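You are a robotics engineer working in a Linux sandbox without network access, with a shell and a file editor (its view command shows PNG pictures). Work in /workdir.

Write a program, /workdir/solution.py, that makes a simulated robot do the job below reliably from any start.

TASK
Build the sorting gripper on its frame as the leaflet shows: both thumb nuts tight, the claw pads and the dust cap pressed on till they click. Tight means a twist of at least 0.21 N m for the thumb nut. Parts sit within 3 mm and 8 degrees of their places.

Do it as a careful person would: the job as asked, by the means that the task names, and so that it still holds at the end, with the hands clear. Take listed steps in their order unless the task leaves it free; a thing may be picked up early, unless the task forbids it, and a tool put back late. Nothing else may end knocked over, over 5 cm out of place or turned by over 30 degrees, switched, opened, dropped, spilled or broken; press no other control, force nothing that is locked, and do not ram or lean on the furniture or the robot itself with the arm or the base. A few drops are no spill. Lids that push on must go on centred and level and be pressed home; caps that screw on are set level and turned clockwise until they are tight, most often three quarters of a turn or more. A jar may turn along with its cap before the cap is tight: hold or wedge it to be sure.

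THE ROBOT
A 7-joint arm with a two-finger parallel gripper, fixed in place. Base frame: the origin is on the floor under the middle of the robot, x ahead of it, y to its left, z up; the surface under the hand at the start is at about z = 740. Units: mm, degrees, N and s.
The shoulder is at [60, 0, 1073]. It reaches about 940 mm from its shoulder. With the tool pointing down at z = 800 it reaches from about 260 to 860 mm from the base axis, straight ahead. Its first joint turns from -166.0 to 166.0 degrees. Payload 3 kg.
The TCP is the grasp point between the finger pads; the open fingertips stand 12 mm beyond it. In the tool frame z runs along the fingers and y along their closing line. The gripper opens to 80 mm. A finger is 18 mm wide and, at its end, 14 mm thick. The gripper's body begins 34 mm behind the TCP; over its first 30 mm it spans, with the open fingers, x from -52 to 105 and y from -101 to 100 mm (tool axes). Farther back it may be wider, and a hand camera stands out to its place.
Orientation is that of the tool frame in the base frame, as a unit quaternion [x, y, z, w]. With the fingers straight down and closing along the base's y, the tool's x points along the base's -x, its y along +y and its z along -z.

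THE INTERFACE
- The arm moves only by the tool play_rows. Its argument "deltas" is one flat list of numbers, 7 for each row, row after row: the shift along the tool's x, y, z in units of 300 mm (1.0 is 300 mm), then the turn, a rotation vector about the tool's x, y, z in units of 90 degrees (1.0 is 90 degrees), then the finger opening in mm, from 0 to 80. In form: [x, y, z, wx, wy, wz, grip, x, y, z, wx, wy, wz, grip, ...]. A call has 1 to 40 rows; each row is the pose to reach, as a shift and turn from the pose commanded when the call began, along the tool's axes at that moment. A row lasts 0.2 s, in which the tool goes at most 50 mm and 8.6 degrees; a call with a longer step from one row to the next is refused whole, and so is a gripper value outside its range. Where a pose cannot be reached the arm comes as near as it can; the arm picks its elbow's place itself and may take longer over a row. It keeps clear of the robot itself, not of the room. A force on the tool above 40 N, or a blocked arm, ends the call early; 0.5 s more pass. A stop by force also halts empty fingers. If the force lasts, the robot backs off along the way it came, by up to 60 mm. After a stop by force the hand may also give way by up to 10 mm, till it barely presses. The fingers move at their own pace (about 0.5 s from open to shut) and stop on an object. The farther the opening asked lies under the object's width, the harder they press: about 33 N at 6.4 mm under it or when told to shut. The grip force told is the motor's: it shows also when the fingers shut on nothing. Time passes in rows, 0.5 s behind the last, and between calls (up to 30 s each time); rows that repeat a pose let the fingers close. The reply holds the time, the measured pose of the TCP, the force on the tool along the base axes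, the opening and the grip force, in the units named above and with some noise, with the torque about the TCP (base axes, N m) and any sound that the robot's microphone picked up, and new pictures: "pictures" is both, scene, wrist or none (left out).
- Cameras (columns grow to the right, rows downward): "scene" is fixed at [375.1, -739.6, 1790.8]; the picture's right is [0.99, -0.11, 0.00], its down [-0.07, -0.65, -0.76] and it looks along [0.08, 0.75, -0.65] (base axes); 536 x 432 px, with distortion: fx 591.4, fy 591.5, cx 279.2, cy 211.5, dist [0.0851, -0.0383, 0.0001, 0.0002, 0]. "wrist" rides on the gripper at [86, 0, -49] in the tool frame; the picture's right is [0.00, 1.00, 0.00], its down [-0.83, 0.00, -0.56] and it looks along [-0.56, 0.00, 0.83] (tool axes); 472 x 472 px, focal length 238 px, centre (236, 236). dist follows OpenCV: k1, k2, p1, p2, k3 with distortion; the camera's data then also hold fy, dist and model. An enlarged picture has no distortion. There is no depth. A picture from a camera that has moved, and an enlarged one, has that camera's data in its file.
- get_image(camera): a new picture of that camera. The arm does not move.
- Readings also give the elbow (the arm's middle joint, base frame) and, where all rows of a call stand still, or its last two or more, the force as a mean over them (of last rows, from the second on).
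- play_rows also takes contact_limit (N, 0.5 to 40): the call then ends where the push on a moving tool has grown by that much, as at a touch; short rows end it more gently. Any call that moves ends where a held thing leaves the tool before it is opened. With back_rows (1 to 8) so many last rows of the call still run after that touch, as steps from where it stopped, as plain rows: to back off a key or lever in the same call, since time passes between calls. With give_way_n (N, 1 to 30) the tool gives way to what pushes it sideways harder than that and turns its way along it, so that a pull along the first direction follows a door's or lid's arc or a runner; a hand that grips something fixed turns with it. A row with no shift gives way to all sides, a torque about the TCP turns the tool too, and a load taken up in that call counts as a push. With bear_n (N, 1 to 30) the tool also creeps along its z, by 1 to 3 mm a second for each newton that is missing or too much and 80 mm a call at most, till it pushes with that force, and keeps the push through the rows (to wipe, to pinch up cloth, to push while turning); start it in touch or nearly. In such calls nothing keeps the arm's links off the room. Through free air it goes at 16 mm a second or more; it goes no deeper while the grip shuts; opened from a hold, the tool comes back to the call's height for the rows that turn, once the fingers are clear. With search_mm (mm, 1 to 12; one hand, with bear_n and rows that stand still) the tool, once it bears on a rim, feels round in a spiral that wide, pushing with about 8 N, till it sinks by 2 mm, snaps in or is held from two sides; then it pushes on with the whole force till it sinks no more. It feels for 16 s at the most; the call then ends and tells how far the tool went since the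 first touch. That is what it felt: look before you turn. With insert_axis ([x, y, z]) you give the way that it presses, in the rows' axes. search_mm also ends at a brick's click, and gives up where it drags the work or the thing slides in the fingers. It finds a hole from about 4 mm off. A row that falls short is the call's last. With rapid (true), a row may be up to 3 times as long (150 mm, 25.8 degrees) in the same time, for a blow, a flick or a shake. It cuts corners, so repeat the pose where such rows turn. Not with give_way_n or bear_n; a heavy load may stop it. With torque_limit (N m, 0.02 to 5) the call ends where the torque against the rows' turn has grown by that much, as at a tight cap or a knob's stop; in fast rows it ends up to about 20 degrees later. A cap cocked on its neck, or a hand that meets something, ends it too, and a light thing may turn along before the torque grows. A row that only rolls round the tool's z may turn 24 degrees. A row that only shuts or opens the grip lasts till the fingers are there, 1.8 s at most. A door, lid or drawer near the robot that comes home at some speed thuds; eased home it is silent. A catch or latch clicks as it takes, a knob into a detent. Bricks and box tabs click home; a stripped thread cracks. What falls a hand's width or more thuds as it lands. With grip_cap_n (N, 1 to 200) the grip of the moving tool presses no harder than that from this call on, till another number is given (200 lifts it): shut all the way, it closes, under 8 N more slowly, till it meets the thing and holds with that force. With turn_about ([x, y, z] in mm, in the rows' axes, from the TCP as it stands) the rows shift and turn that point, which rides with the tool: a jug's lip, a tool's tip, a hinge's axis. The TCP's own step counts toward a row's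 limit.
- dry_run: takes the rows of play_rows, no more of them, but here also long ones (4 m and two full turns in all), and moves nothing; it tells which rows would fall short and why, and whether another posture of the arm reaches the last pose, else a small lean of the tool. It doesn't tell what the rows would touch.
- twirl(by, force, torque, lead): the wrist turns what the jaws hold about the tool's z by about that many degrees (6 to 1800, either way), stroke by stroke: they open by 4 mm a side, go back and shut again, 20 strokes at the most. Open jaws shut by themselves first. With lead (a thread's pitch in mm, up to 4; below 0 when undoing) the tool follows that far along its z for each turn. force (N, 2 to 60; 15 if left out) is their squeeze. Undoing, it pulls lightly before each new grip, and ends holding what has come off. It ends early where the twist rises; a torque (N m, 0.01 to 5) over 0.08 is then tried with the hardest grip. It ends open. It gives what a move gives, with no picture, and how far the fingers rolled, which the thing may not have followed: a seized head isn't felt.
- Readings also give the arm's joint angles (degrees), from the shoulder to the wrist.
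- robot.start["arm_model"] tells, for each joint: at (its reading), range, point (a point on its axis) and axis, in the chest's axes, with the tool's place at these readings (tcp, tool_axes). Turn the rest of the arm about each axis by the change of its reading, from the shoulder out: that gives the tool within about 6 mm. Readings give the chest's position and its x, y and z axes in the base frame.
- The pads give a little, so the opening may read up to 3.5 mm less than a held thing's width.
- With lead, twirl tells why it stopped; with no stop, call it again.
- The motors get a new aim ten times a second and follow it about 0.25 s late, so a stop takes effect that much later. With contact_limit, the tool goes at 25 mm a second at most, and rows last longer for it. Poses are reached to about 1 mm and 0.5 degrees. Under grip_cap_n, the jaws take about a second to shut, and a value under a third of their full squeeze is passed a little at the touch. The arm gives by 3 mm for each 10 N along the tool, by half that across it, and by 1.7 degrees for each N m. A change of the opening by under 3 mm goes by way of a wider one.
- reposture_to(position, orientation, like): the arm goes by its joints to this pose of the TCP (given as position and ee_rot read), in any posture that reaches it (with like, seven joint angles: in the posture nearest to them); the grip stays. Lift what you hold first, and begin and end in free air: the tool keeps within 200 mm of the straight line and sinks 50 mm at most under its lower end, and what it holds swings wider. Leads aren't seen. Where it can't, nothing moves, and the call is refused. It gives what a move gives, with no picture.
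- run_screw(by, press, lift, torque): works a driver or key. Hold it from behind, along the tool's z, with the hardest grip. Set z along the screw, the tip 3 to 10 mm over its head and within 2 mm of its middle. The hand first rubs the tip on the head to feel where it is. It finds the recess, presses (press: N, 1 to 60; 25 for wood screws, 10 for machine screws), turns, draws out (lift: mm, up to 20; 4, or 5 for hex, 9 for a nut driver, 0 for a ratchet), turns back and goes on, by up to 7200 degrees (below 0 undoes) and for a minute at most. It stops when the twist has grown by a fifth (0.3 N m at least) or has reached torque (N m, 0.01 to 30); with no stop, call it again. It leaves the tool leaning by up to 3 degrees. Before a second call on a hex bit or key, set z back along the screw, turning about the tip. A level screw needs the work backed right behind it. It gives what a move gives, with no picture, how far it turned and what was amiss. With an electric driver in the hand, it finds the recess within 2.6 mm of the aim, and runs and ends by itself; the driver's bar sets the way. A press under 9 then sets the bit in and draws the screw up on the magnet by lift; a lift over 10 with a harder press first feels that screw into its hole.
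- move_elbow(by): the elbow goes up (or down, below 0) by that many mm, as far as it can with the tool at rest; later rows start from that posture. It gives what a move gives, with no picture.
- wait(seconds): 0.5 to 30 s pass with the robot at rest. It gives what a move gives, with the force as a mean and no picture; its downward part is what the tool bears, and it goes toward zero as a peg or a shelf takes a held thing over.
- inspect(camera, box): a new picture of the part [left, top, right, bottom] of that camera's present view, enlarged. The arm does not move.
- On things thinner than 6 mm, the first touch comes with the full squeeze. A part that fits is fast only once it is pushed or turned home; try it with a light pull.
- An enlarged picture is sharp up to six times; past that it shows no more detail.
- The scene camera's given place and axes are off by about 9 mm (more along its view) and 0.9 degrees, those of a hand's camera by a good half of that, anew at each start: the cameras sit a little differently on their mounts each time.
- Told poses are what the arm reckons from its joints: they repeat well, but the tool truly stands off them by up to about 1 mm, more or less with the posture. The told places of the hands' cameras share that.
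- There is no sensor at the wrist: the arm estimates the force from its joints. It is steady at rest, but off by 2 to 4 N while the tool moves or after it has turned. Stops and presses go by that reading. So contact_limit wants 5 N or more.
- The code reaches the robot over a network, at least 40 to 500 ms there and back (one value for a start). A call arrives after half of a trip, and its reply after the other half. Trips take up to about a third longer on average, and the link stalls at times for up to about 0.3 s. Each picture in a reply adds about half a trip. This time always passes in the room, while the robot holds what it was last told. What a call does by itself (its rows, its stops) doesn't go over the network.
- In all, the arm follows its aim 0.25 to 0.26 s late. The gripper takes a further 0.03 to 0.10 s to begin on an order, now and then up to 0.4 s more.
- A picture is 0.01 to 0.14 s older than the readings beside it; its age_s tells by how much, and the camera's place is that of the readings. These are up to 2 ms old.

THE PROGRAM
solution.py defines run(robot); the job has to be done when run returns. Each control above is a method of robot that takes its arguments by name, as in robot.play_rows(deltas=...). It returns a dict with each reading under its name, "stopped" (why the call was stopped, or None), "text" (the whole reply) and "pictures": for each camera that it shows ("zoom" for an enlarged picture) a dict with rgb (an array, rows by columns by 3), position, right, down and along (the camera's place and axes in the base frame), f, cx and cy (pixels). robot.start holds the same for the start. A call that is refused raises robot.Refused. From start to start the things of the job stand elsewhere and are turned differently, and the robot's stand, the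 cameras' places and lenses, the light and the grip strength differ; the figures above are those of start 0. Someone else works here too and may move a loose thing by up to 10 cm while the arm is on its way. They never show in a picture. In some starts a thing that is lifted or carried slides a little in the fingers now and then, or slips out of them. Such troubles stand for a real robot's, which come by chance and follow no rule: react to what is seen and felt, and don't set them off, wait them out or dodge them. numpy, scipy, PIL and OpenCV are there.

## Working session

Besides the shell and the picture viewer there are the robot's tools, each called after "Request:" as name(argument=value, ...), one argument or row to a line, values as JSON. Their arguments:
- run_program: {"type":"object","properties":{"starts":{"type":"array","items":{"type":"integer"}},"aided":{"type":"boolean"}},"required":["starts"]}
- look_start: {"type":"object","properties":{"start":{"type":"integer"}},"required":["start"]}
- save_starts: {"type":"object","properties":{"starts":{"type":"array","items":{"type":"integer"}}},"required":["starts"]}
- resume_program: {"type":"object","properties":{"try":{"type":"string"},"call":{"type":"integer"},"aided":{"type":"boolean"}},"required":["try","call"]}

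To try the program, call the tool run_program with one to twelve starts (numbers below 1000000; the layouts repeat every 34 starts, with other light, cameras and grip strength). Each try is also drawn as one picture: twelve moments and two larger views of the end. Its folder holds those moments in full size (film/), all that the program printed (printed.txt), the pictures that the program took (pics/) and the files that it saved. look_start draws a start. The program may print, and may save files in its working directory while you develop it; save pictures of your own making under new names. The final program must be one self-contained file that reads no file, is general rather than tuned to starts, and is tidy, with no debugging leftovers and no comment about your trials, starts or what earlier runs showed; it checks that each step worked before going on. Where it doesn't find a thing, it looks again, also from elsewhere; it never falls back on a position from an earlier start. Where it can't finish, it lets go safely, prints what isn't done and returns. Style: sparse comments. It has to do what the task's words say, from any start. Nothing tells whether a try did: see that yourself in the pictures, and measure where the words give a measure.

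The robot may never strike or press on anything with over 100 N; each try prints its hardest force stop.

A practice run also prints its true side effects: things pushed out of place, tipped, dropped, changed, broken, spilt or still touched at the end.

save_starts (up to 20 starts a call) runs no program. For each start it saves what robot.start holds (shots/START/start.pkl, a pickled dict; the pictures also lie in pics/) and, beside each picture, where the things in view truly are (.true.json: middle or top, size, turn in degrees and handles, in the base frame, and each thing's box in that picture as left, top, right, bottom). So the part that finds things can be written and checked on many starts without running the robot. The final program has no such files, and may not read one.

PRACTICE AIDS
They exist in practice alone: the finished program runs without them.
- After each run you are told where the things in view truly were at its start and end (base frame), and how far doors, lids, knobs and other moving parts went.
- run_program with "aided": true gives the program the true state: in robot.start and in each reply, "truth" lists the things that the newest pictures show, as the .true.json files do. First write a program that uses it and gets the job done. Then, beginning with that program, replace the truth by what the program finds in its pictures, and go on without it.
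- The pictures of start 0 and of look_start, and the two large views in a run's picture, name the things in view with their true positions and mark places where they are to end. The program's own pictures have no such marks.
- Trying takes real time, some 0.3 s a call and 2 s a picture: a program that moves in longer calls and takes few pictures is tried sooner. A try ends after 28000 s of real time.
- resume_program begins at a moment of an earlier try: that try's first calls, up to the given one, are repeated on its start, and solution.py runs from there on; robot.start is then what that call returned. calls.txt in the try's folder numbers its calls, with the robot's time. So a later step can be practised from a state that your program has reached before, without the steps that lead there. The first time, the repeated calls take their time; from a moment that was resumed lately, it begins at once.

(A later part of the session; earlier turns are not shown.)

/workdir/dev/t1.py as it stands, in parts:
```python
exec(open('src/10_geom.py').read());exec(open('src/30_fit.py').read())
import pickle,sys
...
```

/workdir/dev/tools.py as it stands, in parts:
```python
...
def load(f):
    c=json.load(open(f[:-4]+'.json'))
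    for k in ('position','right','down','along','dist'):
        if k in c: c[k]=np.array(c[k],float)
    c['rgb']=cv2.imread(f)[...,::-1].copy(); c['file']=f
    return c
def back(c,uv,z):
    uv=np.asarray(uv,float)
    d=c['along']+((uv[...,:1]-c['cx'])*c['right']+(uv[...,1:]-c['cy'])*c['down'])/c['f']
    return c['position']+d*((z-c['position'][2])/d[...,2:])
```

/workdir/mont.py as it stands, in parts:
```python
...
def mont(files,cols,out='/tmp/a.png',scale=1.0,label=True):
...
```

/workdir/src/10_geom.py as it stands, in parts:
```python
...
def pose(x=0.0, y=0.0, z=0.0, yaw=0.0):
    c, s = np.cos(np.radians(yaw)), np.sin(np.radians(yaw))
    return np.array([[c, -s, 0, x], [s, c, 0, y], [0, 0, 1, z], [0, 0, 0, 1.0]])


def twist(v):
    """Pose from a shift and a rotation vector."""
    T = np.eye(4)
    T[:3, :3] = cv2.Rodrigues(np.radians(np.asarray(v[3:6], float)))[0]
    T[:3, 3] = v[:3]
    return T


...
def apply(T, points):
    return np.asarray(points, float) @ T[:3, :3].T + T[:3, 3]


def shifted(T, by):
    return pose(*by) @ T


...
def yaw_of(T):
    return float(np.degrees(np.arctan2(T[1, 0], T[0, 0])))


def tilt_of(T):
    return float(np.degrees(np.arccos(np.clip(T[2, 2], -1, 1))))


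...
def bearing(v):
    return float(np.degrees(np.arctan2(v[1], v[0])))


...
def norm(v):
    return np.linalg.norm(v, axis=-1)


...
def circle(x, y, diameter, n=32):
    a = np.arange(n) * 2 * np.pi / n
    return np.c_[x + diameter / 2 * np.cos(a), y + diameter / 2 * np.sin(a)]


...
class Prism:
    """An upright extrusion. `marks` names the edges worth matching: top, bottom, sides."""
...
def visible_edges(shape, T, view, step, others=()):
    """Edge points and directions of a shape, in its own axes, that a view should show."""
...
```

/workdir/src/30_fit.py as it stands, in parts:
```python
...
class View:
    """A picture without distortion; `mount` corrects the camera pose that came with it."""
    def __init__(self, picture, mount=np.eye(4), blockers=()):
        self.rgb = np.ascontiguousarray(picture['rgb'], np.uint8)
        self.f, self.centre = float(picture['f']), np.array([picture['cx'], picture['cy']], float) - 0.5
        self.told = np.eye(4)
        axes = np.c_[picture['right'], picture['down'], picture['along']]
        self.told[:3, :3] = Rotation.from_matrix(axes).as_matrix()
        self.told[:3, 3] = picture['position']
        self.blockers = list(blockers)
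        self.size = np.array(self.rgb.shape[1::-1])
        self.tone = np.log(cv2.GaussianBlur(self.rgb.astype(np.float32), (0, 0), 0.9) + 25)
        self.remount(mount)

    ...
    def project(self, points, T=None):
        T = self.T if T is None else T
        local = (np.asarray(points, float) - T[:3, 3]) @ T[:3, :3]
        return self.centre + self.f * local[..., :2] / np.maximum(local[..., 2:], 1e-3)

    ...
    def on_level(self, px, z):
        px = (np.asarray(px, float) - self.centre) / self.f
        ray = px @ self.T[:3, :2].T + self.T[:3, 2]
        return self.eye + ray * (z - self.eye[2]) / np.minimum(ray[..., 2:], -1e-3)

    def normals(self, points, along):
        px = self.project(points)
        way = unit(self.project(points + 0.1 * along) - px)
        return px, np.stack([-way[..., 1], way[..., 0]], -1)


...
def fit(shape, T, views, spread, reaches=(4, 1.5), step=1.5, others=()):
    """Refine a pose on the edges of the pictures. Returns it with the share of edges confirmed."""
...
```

```bash
cd /workdir; cat > src/20_kit.py <<'E'

# ---------------------------------------------------------------- the kit
# Frame axes: origin on the table midway between the posts, y towards the air cylinder.

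def arc(x, y, radius, first, last, n):
    a = np.radians(np.linspace(first, last, n))
    return np.c_[x + radius * np.cos(a), y + radius * np.sin(a)]


def slot(a, b, width):
    way = bearing(np.subtract(b, a))
    return np.vstack([arc(*b, width / 2, way - 90, way + 90, 9), arc(*a, width / 2, way + 90, way + 270, 9)])


def pin(x, y, diameter, z0, z1, chamfer=1.2):
    return [Prism(circle(x, y, diameter), z0, z1 - 1.6 * chamfer, marks='s'),
            Prism(circle(x, y, diameter - 2 * chamfer), z1 - 1.6 * chamfer, z1, marks='t')]


SIDES = (-1, 1)
DECK = [(60, -18), (85, 28), (85, 52), (36, 124), (-36, 124), (-85, 52), (-85, 28), (-60, -18)]
POST_TOP = 78.6


def frame_shape():
    shape = [Prism(box(-95, 95, -178, 195), 0, 6.2), Prism(DECK, 19, 25.4, marks='t'),
             Prism(box(-25.9, 25.9, 72.1, 99.8), 25.4, 28.5, marks='t'), *pin(0, 85, 10, 28.5, 41.7, 1),
             Prism(box(-8, 8, 100, 112), 28, 38, marks=''), Prism(box(-23, 23, 112, 182), 19, 61, marks=''),
             Prism(box(-30, 30, 124, 184), 6, 25.4, marks=''),
             Prism(circle(0, 0, 20.8, 6)[:, ::-1] + [0, 162], 61, 65.5), *pin(0, 162, 10, 65.5, 76.6)]
    for s in SIDES:
        shape += [Prism(box(23 * s, 57 * s, -168, -118), 6.2, 28.4, marks='ts'),
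                  Prism(box(29.2 * s, 33.7 * s, 60.5, 103.7), 25.4, 33.2),
                  Prism(circle(40 * s, 0, 9.9), 25.4, 62, marks='s'),
                  Prism(circle(40 * s, 0, 9), 62, 76, marks=''),
                  Prism(circle(40 * s, 0, 6), 76, POST_TOP, marks='t'),
                  *pin(28.75 * s, -159, 5.9, 28.4, 37, 1), *pin(51.25 * s, -159, 5.9, 28.4, 37, 1)]
    return shape


def claw_shape(side):
    flip = np.array([side, 1])
    outline = np.vstack([arc(0, 0, 19, 86, 251.5, 12),
                         [(15.9, -59.7), (-7.1, -97.7), (-7.1, -165.3), (0, -172), (7.1, -165.3), (7.1, -105.3)],
                         arc(30, -59.9, 12, -43, 26.6, 5), arc(0, 0, 19, -30.2, 22.4, 4),
                         arc(30, 40, 10.9, -36.9, 143.1, 11)])
    holes = [circle(0, 0, 18.6), circle(30 * side, -59.9, 7.3), circle(19 * side, -40, 7.3)]
    return [Prism(outline * flip, 0, 14, holes), *pin(30 * side, 40, 8, 14, 30), *pin(0, -128, 6, 14, 19, 0.75)]


FRAME = frame_shape()
BUSH = [Prism(circle(0, 0, 32, 48), 0, 3), Prism(circle(0, 0, 18, 48), 3, 17.6, [circle(0, 0, 10.8)])]
SPACER = [Prism(circle(0, 0, 23, 48), 0, 17.2, [circle(0, 0, 10.8)])]
YOKE = [Prism(box(-27.9, 27.9, -11.95, 11.95), 0, 13.7, [circle(0, 0, 11.2)]),
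        *pin(-18, 0, 8, 13.7, 30), *pin(18, 0, 8, 13.7, 30)]
LINK = [Prism(slot((-34.4, 0), (34.4, 0), 18), 0.3, 9.7, [circle(34.4 * s, 0, 9.3) for s in SIDES])]
COVER = [Prism(DECK, 0, 5, [circle(40 * s, 0, 11.4) for s in SIDES]
               + [slot((22 * s, y + 14), (46 * s, y), 6) for s in SIDES for y in (32, 48, 64)], marks='t'),
         Prism(box(-8, 8, 27, 80), 5, 28, marks='')]
NUT = [Prism(circle(0, 0, 2, 36) * np.tile([15.9, 14.2, 14.2], 12)[:, None], 4.4, 15.6, [circle(0, 0, 9.4)]),
       Prism(circle(0, 0, 20), 0, 4.4, marks='')]
PAD = [Prism(box(-14.6, 14.6, -17.85, 17.85), 12, 18.6, [circle(0, 0, 7.1)], marks='ts'),
       *[Prism(box(7.6 * s, 14.6 * s, -17.85, 17.85), 0.1, 12, marks='bs') for s in SIDES]]
CAP = [Prism(circle(0, 0, 19, 48), 0.3, 16.3)]

# The leaflet is a leaning board; its axes start at the middle of its lower edge, y to the back.
LEAFLET = [Prism(box(-210, 210, 0, 322), -3, 0, marks='t')]
LEAFLET_LEAN = twist([0, 0, 2, 55, 0, 0])

E
cat > src/35_search.py <<'E'

# ---------------------------------------------------------------- searching a picture

def colour_mask(view, colour):
    """Pixels that may have this colour, judged against the table's."""
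    rgb = np.log(cv2.GaussianBlur(view.rgb.astype(np.float32), (0, 0), 1.2) + 6) - view.white
    red, yellow = rgb[..., 0] - rgb[..., 1], rgb[..., 1] - rgb[..., 2]
    warm, light = red + yellow, rgb.mean(-1)
    if colour == 'black':
        small = cv2.resize(light, None, fx=0.25, fy=0.25, interpolation=cv2.INTER_AREA)
        n = int(np.clip(view.f / 18, 9, 99))
        around = cv2.resize(cv2.morphologyEx(small, cv2.MORPH_CLOSE, np.ones((n, n))), light.shape[::-1])
        return (light < around - 0.15) & (np.abs(warm) < 0.6)
    return {'orange': (red > 0.35) & (yellow > 0.1), 'brass': (red > 0.08) & (red < 0.65) & (yellow > 0.3),
            'red': (red > 0.55) & (yellow < 0.35), 'blue': warm < -0.65, 'slate': warm < -0.2,
            'grey': np.abs(warm + 0.1) < 0.45, 'any': light > -9}[colour]


def edge_maps(view):
    """For eight directions, how surely an edge crosses near each pixel."""
    gx, gy = (cv2.Sobel(view.tone, cv2.CV_32F, *d) / 8 for d in ((1, 0), (0, 1)))
    xx, yy, xy = (cv2.GaussianBlur(g.mean(-1), (0, 0), 0.8) for g in (gx * gx, gy * gy, gx * gy))
    power, angle = np.hypot(xx - yy, 2 * xy), 0.5 * np.arctan2(2 * xy, xx - yy)
    sure = power / (power + 0.012 ** 2 + 6 * np.median(power) + 0.5 * cv2.GaussianBlur(power, (0, 0), 3))
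    maps = [sure * np.cos(angle - k * np.pi / 8).astype(np.float32) ** 6 for k in range(8)]
    return np.array([cv2.GaussianBlur(cv2.dilate(m, np.ones((3, 3))), (0, 0), 0.8) for m in maps])


def search(shape, view, level, mask, anchor, yaws, rest=np.eye(4), stride=2, keep=4):
    """Rough poses of a shape that rests at this level with its anchor point on the mask, best first."""
    if view.maps is None:
        view.maps = edge_maps(view)
    anchor = apply(rest, anchor)
    px = np.argwhere(mask[::stride, ::stride])[:, ::-1] * stride
    spots = view.on_level(px, level + anchor[2])
    step = sum(cv2.arcLength(o.astype(np.float32), True) for p in shape for o in (p.outline, *p.holes)) / 70
    tiles = np.unique(np.floor(px / (0.3 * view.f)), axis=0, return_inverse=True)[1].ravel()
    found = []
    for tile in np.unique(tiles):
        here = spots[tiles == tile]
        middle = here.mean(0)
        for yaw in yaws:
            T = pose(*middle, yaw) @ pose(*-anchor) @ rest
            edges = [e for prism in shape for e in prism.edges(apply(inv(T), view.eye), step)]
            points = apply(T, np.vstack([e[0] for e in edges]))
            normal = view.normals(points, np.vstack([e[1] for e in edges]) @ T[:3, :3].T)[1]
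            way = np.round(np.arctan2(normal[:, 1], normal[:, 0]) * 8 / np.pi).astype(int) % 8
            shifts = here - middle
            for part in (slice(None, None, 4), slice(None)):
                at = np.clip(np.rint(view.project(points[part] + shifts[:, None])), 0, view.size - 1).astype(int)
                score = view.maps[way[part], at[..., 1], at[..., 0]].mean(1)
                order = np.argsort(-score)[:20 + len(score) // 12]
                shifts, score = shifts[order], score[order]
            found += [(s, middle + d, shifted(T, d)) for s, d in distinct(zip(score, shifts), 12, 2)]
    return [(s, T) for s, _, T in distinct(sorted(found, key=lambda f: -f[0]), 12, keep)]


def distinct(ranked, apart, most):
    kept = []
    for item in ranked:
        if all(norm(item[1] - other[1]) > apart for other in kept):
            kept.append(item)
            if len(kept) == most:
                break
    return kept


def undistorted(picture):
    if 'dist' not in picture:
        return picture
    f, cx, cy = picture['f'], picture['cx'] - 0.5, picture['cy'] - 0.5
    lens = np.array([[f, 0, cx], [0, picture.get('fy', f), cy], [0, 0, 1.0]])
    ideal = np.array([[f, 0, cx], [0, f, cy], [0, 0, 1.0]])
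    rgb = np.ascontiguousarray(picture['rgb'], np.uint8)
    return {**picture, 'rgb': cv2.undistort(rgb, lens, np.asarray(picture['dist'], float), None, ideal)}


def table_white(views):
    """The commonest bright colour, which is the table's."""
    rgb = np.log(np.vstack([cv2.blur(v.rgb, (5, 5))[::6, ::6].reshape(-1, 3) for v in views]) + 6.0)
    light = rgb.mean(1)
    return np.median(rgb[light >= np.median(light)], 0).astype(np.float32)

E
python3 - <<'E'
s=open('src/30_fit.py').read()
s=s.replace("        self.blockers = list(blockers)\n","        self.blockers, self.maps, self.white = list(blockers), None, None\n")
open('src/30_fit.py','w').write(s)
E
cat > dev/lib.py <<'E'
import glob,pickle,sys,json,time
for f in sorted(glob.glob('src/*.py')): exec(compile(open(f).read(),f,'exec'))
sys.path.insert(0,'.');from mont import mont
np.set_printoptions(precision=2,suppress=True,linewidth=160)
def draw(v,items,step=1.5,gam=.7):
    im=(255*(v.rgb[...,::-1]/255.)**gam).astype('uint8').copy()
    for sh,T in items:
        P,_=visible_edges(sh,T,v,step)
        for q in v.project(apply(T,P)): im[int(round(q[1])),int(round(q[0]))]=(0,255,0)
    return im
def truth(s):
    d={}
    for c in ('scene','wrist'):
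        for x in json.load(open(f'shots/{s%34}/pics/000_{c}.true.json'))['things']: d[tuple(x['centre'])]=x
    return list(d.values())
E
cat > dev/t7.py <<'E'
exec(open('dev/lib.py').read())
ims=[];out={}
for s in range(34):
    d=pickle.load(open(f'shots/{s}/start.pkl','rb'));t=time.time()
    v=View(undistorted(d['pictures']['scene']));v.white=table_white([v])
    m=cv2.erode(colour_mask(v,'slate').astype('uint8'),np.ones((7,7)))>0
    r=search(FRAME,v,740,m,(0,-70,6),range(0,360,3),keep=3)
    fs=[fit(FRAME,T,[v],[20,20,15,.5,.5,5],(12,6),5) for _,T in r]
    T,q=max(fs,key=lambda f:f[1])
    yy,xx=np.mgrid[:432,:536];P=apply(inv(T),v.on_level(np.stack([xx,yy],-1),T[2,3]))
    m2=(abs(P[...,0])<120)&(abs(P[...,1]-260)<80)
    r2=search(LEAFLET,v,T[2,3],m2,(0,0,0),yaw_of(T)+np.arange(-30,30,1.5),LEAFLET_LEAN,keep=2)
    Lf,q2=fit(LEAFLET,r2[0][1],[v],[10,10,10,1,3,3],(12,6),5);X=inv(T)@Lf
    print(s,m.sum(),np.array([x[0] for x in r]),np.array([f[1] for f in fs]),T[:3,3].round(),round(yaw_of(T)),'| leaflet',round(r2[0][0],2),round(q2,2),X[:3,3].round(),round(yaw_of(X)),round(tilt_of(X),1),round(time.time()-t,1))
    out[s]=(T,Lf)
    ims.append(draw(v,[(FRAME,T),(LEAFLET,Lf)],5))
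pickle.dump(out,open('dev/frames.pkl','wb'))
mont([ims[i] for i in (0,8,14,26,31,32)],3)
E
python3 dev/t7.py
```

```text
0 1062 [0.56 0.45 0.41] [0.73 0.73 0.72] [411. 407. 749.] -45 | leaflet 0.61 0.79 [-12. 295. -26.] -9 60.3 2.8
1 1421 [0.55 0.42 0.42] [0.73 0.73 0.69] [554. 162. 754.] -90 | leaflet 0.55 0.69 [-38. 213.  18.] -6 59.6 2.9
2 1403 [0.55 0.44 0.43] [0.71 0.7  0.43] [650. 155. 731.] -90 | leaflet 0.54 0.71 [ 97. 214.   0.] -3 60.3 2.8
3 758 [0.59 0.43 0.4 ] [0.74 0.7  0.74] [519.  32. 739.] -91 | leaflet 0.6 0.77 [-99. 261. -26.] 14 60.3 3.2
4 1212 [0.54 0.42 0.39] [0.73 0.69 0.37] [509. 109. 735.] -90 | leaflet 0.53 0.81 [-51. 277. -24.] -7 60.6 2.3
5 1180 [0.54 0.39 0.37] [0.76 0.67 0.76] [448. 469. 739.] -45 | leaflet 0.56 0.7 [ 62. 202.  22.] 10 59.5 4.3
6 2760 [0.54 0.44 0.38] [0.67 0.66 0.62] [567. 119. 735.] -91 | leaflet 0.61 0.74 [ 65. 262. -17.] 1 59.3 4.3
7 1558 [0.53 0.44 0.43] [0.67 0.69 0.58] [566. 150. 751.] -90 | leaflet 0.61 0.75 [-43. 195.  10.] -2 59.9 4.2
8 2423 [0.54 0.42 0.42] [0.76 0.76 0.76] [446. 360. 747.] -45 | leaflet 0.51 0.72 [-40. 193.  10.] 2 59.9 4.0
9 812 [0.55 0.43 0.41] [0.75 0.7  0.64] [402. 465. 737.] -44 | leaflet 0.58 0.73 [110. 197.  13.] 3 59.0 2.3
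10 1538 [0.52 0.42 0.42] [0.72 0.72 0.53] [552. 109. 712.] -89 | leaflet 0.57 0.71 [-16. 215.   0.] -10 59.9 2.4
11 2025 [0.52 0.39 0.37] [0.66 0.69 0.33] [308. 536. 725.] -46 | leaflet 0.58 0.78 [-67. 293. -31.] -13 59.3 4.1
12 2909 [0.57 0.43 0.41] [0.74 0.74 0.74] [264. 527. 730.] -44 | leaflet 0.54 0.76 [-81. 285. -25.] -4 58.8 5.3
13 1811 [0.55 0.44 0.4 ] [0.7  0.72 0.49] [305. 412. 743.] -44 | leaflet 0.57 0.8 [ 87. 264. -30.] -16 60.5 1.6
14 568 [0.53 0.45 0.42] [0.75 0.6  0.63] [357. 434. 723.] -46 | leaflet 0.56 0.81 [-87. 255. -20.] 9 60.5 1.3
15 5053 [0.57 0.42 0.42] [0.74 0.72 0.73] [598.  78. 742.] -90 | leaflet 0.56 0.66 [133. 210.  23.] -6 59.2 11.0
16 1899 [0.57 0.42 0.42] [0.72 0.7  0.56] [339. 480. 730.] -44 | leaflet 0.58 0.69 [ 89. 248.  -1.] 6 59.7 4.0
17 2193 [0.55 0.45 0.4 ] [0.69 0.69 0.6 ] [289. 490. 733.] -45 | leaflet 0.58 0.71 [ 20. 220.  -2.] 11 60.0 4.9
18 1313 [0.53 0.41 0.39] [0.71 0.7  0.67] [398. 390. 739.] -45 | leaflet 0.46 0.65 [-128.  218.   12.] -5 60.0 1.9
19 2134 [0.54 0.43 0.41] [0.69 0.65 0.69] [355. 500. 761.] -45 | leaflet 0.55 0.7 [ 75. 192.  -8.] 0 59.8 3.3
20 1510 [0.57 0.47 0.42] [0.72 0.59 0.73] [388. 469. 736.] -46 | leaflet 0.56 0.8 [ -2. 277. -26.] 11 60.3 1.9
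21 1220 [0.54 0.47 0.42] [0.69 0.69 0.42] [550.  78. 748.] -91 | leaflet 0.57 0.82 [-10. 285. -25.] 2 60.3 3.2
22 3047 [0.56 0.39 0.39] [0.73 0.51 0.74] [536. 151. 727.] -90 | leaflet 0.59 0.71 [  5. 217.   0.] 12 60.3 4.3
23 736 [0.55 0.45 0.44] [0.74 0.74 0.69] [360. 435. 753.] -45 | leaflet 0.56 0.68 [ 50. 185.  43.] 1 58.6 2.4
24 2609 [0.55 0.45 0.42] [0.72 0.71 0.56] [650. 158. 744.] -90 | leaflet 0.61 0.74 [-33. 214. -11.] -3 59.5 5.0
25 937 [0.57 0.47 0.43] [0.72 0.68 0.68] [513.  98. 735.] -90 | leaflet 0.6 0.79 [-15. 286. -27.] 4 59.9 3.0
26 1085 [0.55 0.45 0.45] [0.75 0.74 0.73] [511. 209. 747.] -90 | leaflet 0.6 0.71 [ 23. 186.  27.] 0 58.3 2.9
27 625 [0.55 0.41 0.41] [0.79 0.58 0.78] [600. 185. 753.] -91 | leaflet 0.6 0.66 [-87. 200.  16.] 5 58.3 4.7
28 1296 [0.52 0.43 0.4 ] [0.73 0.73 0.71] [550.  89. 721.] -91 | leaflet 0.62 0.72 [ 50. 196.   9.] 4 59.6 2.5
29 2281 [0.59 0.44 0.43] [0.74 0.74 0.71] [590.  84. 747.] -90 | leaflet 0.59 0.82 [ 22. 299. -32.] 3 61.0 3.8
30 1239 [0.54 0.44 0.42] [0.69 0.69 0.43] [495. 141. 743.] -90 | leaflet 0.59 0.71 [ 24. 229.  -7.] 11 60.1 3.5
31 1485 [0.55 0.45 0.42] [0.73 0.71 0.48] [ 552. -302.  754.] -135 | leaflet 0.58 0.69 [137. 190.  46.] -5 58.5 2.7
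32 1754 [0.54 0.39 0.36] [0.71 0.71 0.57] [411. 223. 740.] -90 | leaflet 0.51 0.72 [-43. 177.  38.] 1 59.4 1.9
33 871 [0.55 0.46 0.42] [0.74 0.59 0.61] [513. -10. 750.] -91 | leaflet 0.57 0.72 [-29. 217.   3.] 2 60.0 2.5
```

View /tmp/a.png

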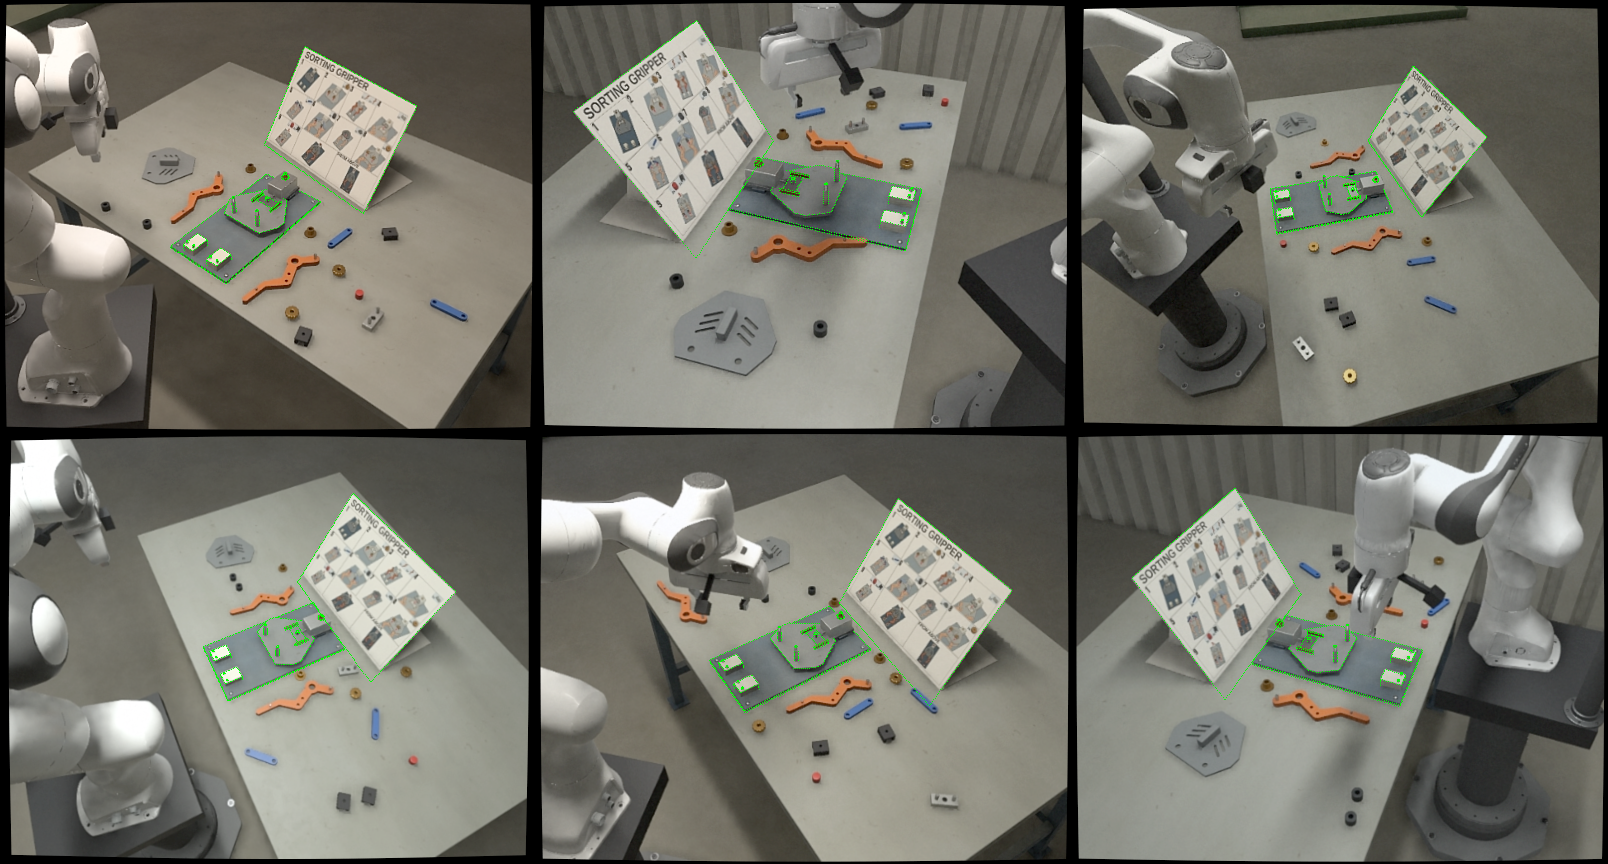

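```bash
cd /workdir; sed -i 's/box(-210, 210, 0, 322)/box(-210, 210, 0, 300)/; s/twist(\[0, 0, 2, 55, 0, 0\])/twist([0, 0, 3, 60, 0, 0])/' src/20_kit.py; python3 dev/t7.py | cut -d'|' -f2 | paste - - ; cat > dev/t8.py <<'E'
exec(open('dev/lib.py').read())
F=pickle.load(open('dev/frames.pkl','rb'))
im=np.full((1000,1500,3),255,'uint8');P=[]
px=lambda p:(int(750+p[0]),int(450-p[1]))
for s in range(34):
    T,Lf=F[s];B=inv(T)
    for x in truth(s):
        if x['name']!='leaflet':
            p=apply(B,x['centre']);P.append(p);cv2.putText(im,x['name'].split()[-1][:2],px(p),0,.4,(0,0,0))
    a,b=apply(B@Lf,[[-210,0,0],[210,0,0]]);cv2.line(im,px(a),px(b),(0,0,255))
    cv2.putText(im,str(s),px(apply(B,[60,0,0])),0,.4,(255,0,0))
cv2.rectangle(im,px((-95,-178)),px((95,195)),(0,160,0))
print(np.min(P,0),np.max(P,0));cv2.imwrite('/tmp/a.png',cv2.resize(im,None,fx=.8,fy=.8,interpolation=cv2.INTER_AREA))
for s,pts in ((0,[(26,172),(229,61),(404,420)]),(7,[(51,148),(246,38),(532,190)]),(9,[(137,122),(327,47)]),(6,[(520,155),(390,85),(0,235),(113,420)])):
    d=pickle.load(open(f'shots/{s}/start.pkl','rb'))['pictures']['scene'];v=View(d)
    K=np.array([[d['f'],0,d['cx']],[0,d['f'],d['cy']],[0,0,1]])
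    u=cv2.undistortPoints(np.array(pts,float)[:,None],K,d['dist'],P=K)[:,0]
    print(apply(inv(F[s][0]),v.on_level(u,F[s][0][2,3]))[:,:2].round().tolist())
E
python3 dev/t8.py
```

```text
 leaflet 0.78 0.98 [  9. 273.  15.] -11 60.0 2.7	 leaflet 0.76 0.96 [-58. 250.  14.] -5 60.4 2.6
 leaflet 0.77 0.96 [ 77. 247.   7.] -1 60.3 2.2	 leaflet 0.78 0.97 [-89. 255.   5.] 12 60.1 2.3
 leaflet 0.77 0.97 [-72. 270.  11.] -6 60.1 1.6	 leaflet 0.75 0.97 [ 80. 255.   9.] 6 60.6 2.5
 leaflet 0.78 0.96 [ 46. 248.  14.] 3 59.5 2.3	 leaflet 0.77 0.95 [-67. 230.  13.] -1 60.1 2.1
 leaflet 0.74 0.97 [ -4. 235.   8.] 0 60.1 2.6	 leaflet 0.74 0.97 [ 95. 234.  10.] 6 60.2 1.9
 leaflet 0.76 0.97 [-25. 243.   9.] -9 60.1 2.9	 leaflet 0.77 0.97 [-94. 267.  10.] -10 59.7 1.8
 leaflet 0.73 0.98 [-97. 258.  10.] 1 59.8 3.3	 leaflet 0.77 0.97 [ 59. 247.  11.] -14 60.0 1.4
 leaflet 0.75 0.96 [-72. 255.  11.] 8 60.2 1.1	 leaflet 0.76 0.97 [116. 263.  11.] -2 60.5 6.6
 leaflet 0.78 0.98 [ 81. 270.   9.] 8 60.1 2.0	 leaflet 0.77 0.97 [ 25. 243.  10.] 10 60.1 2.9
 leaflet 0.69 0.96 [-90. 255.  10.] -8 60.2 1.6	 leaflet 0.72 0.93 [ 78. 207.   8.] 0 59.9 3.0
 leaflet 0.75 0.97 [ 13. 266.   8.] 8 60.2 2.2	 leaflet 0.77 0.97 [ 10. 270.   9.] 0 60.3 3.6
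 leaflet 0.8 0.97 [  9. 249.   9.] 10 60.3 4.3	 leaflet 0.76 0.96 [  8. 245.  13.] 5 60.4 2.0
 leaflet 0.75 0.94 [-36. 220.  10.] -2 59.7 4.0	 leaflet 0.76 0.97 [  3. 270.   6.] 2 60.2 2.4
 leaflet 0.77 0.95 [ -2. 231.  12.] 3 60.0 1.6	 leaflet 0.76 0.97 [-79. 249.   6.] 0 60.6 2.5
 leaflet 0.78 0.96 [ 66. 238.   8.] 2 60.1 1.8	 leaflet 0.78 0.98 [  4. 279.   9.] 5 60.2 2.6
 leaflet 0.77 0.96 [ 14. 248.   7.] 12 60.2 2.8	 leaflet 0.76 0.97 [ 93. 258.  13.] -2 60.2 3.0
 leaflet 0.75 0.97 [ 14. 236.  13.] -1 60.1 1.8	 leaflet 0.75 0.97 [-48. 248.   8.] 3 60.3 2.6
[-481.56 -211.43  -23.25] [571.71 315.26  45.4 ]
[[-640.0, -227.0], [-666.0, 650.0], [596.0, -216.0]]
[[-639.0, -226.0], [-1005.0, 783.0], [413.0, 738.0]]
[[-628.0, -217.0], [-639.0, 627.0]]
[[683.0, -214.0], [851.0, 379.0], [-576.0, 476.0], [-667.0, -169.0]]
```

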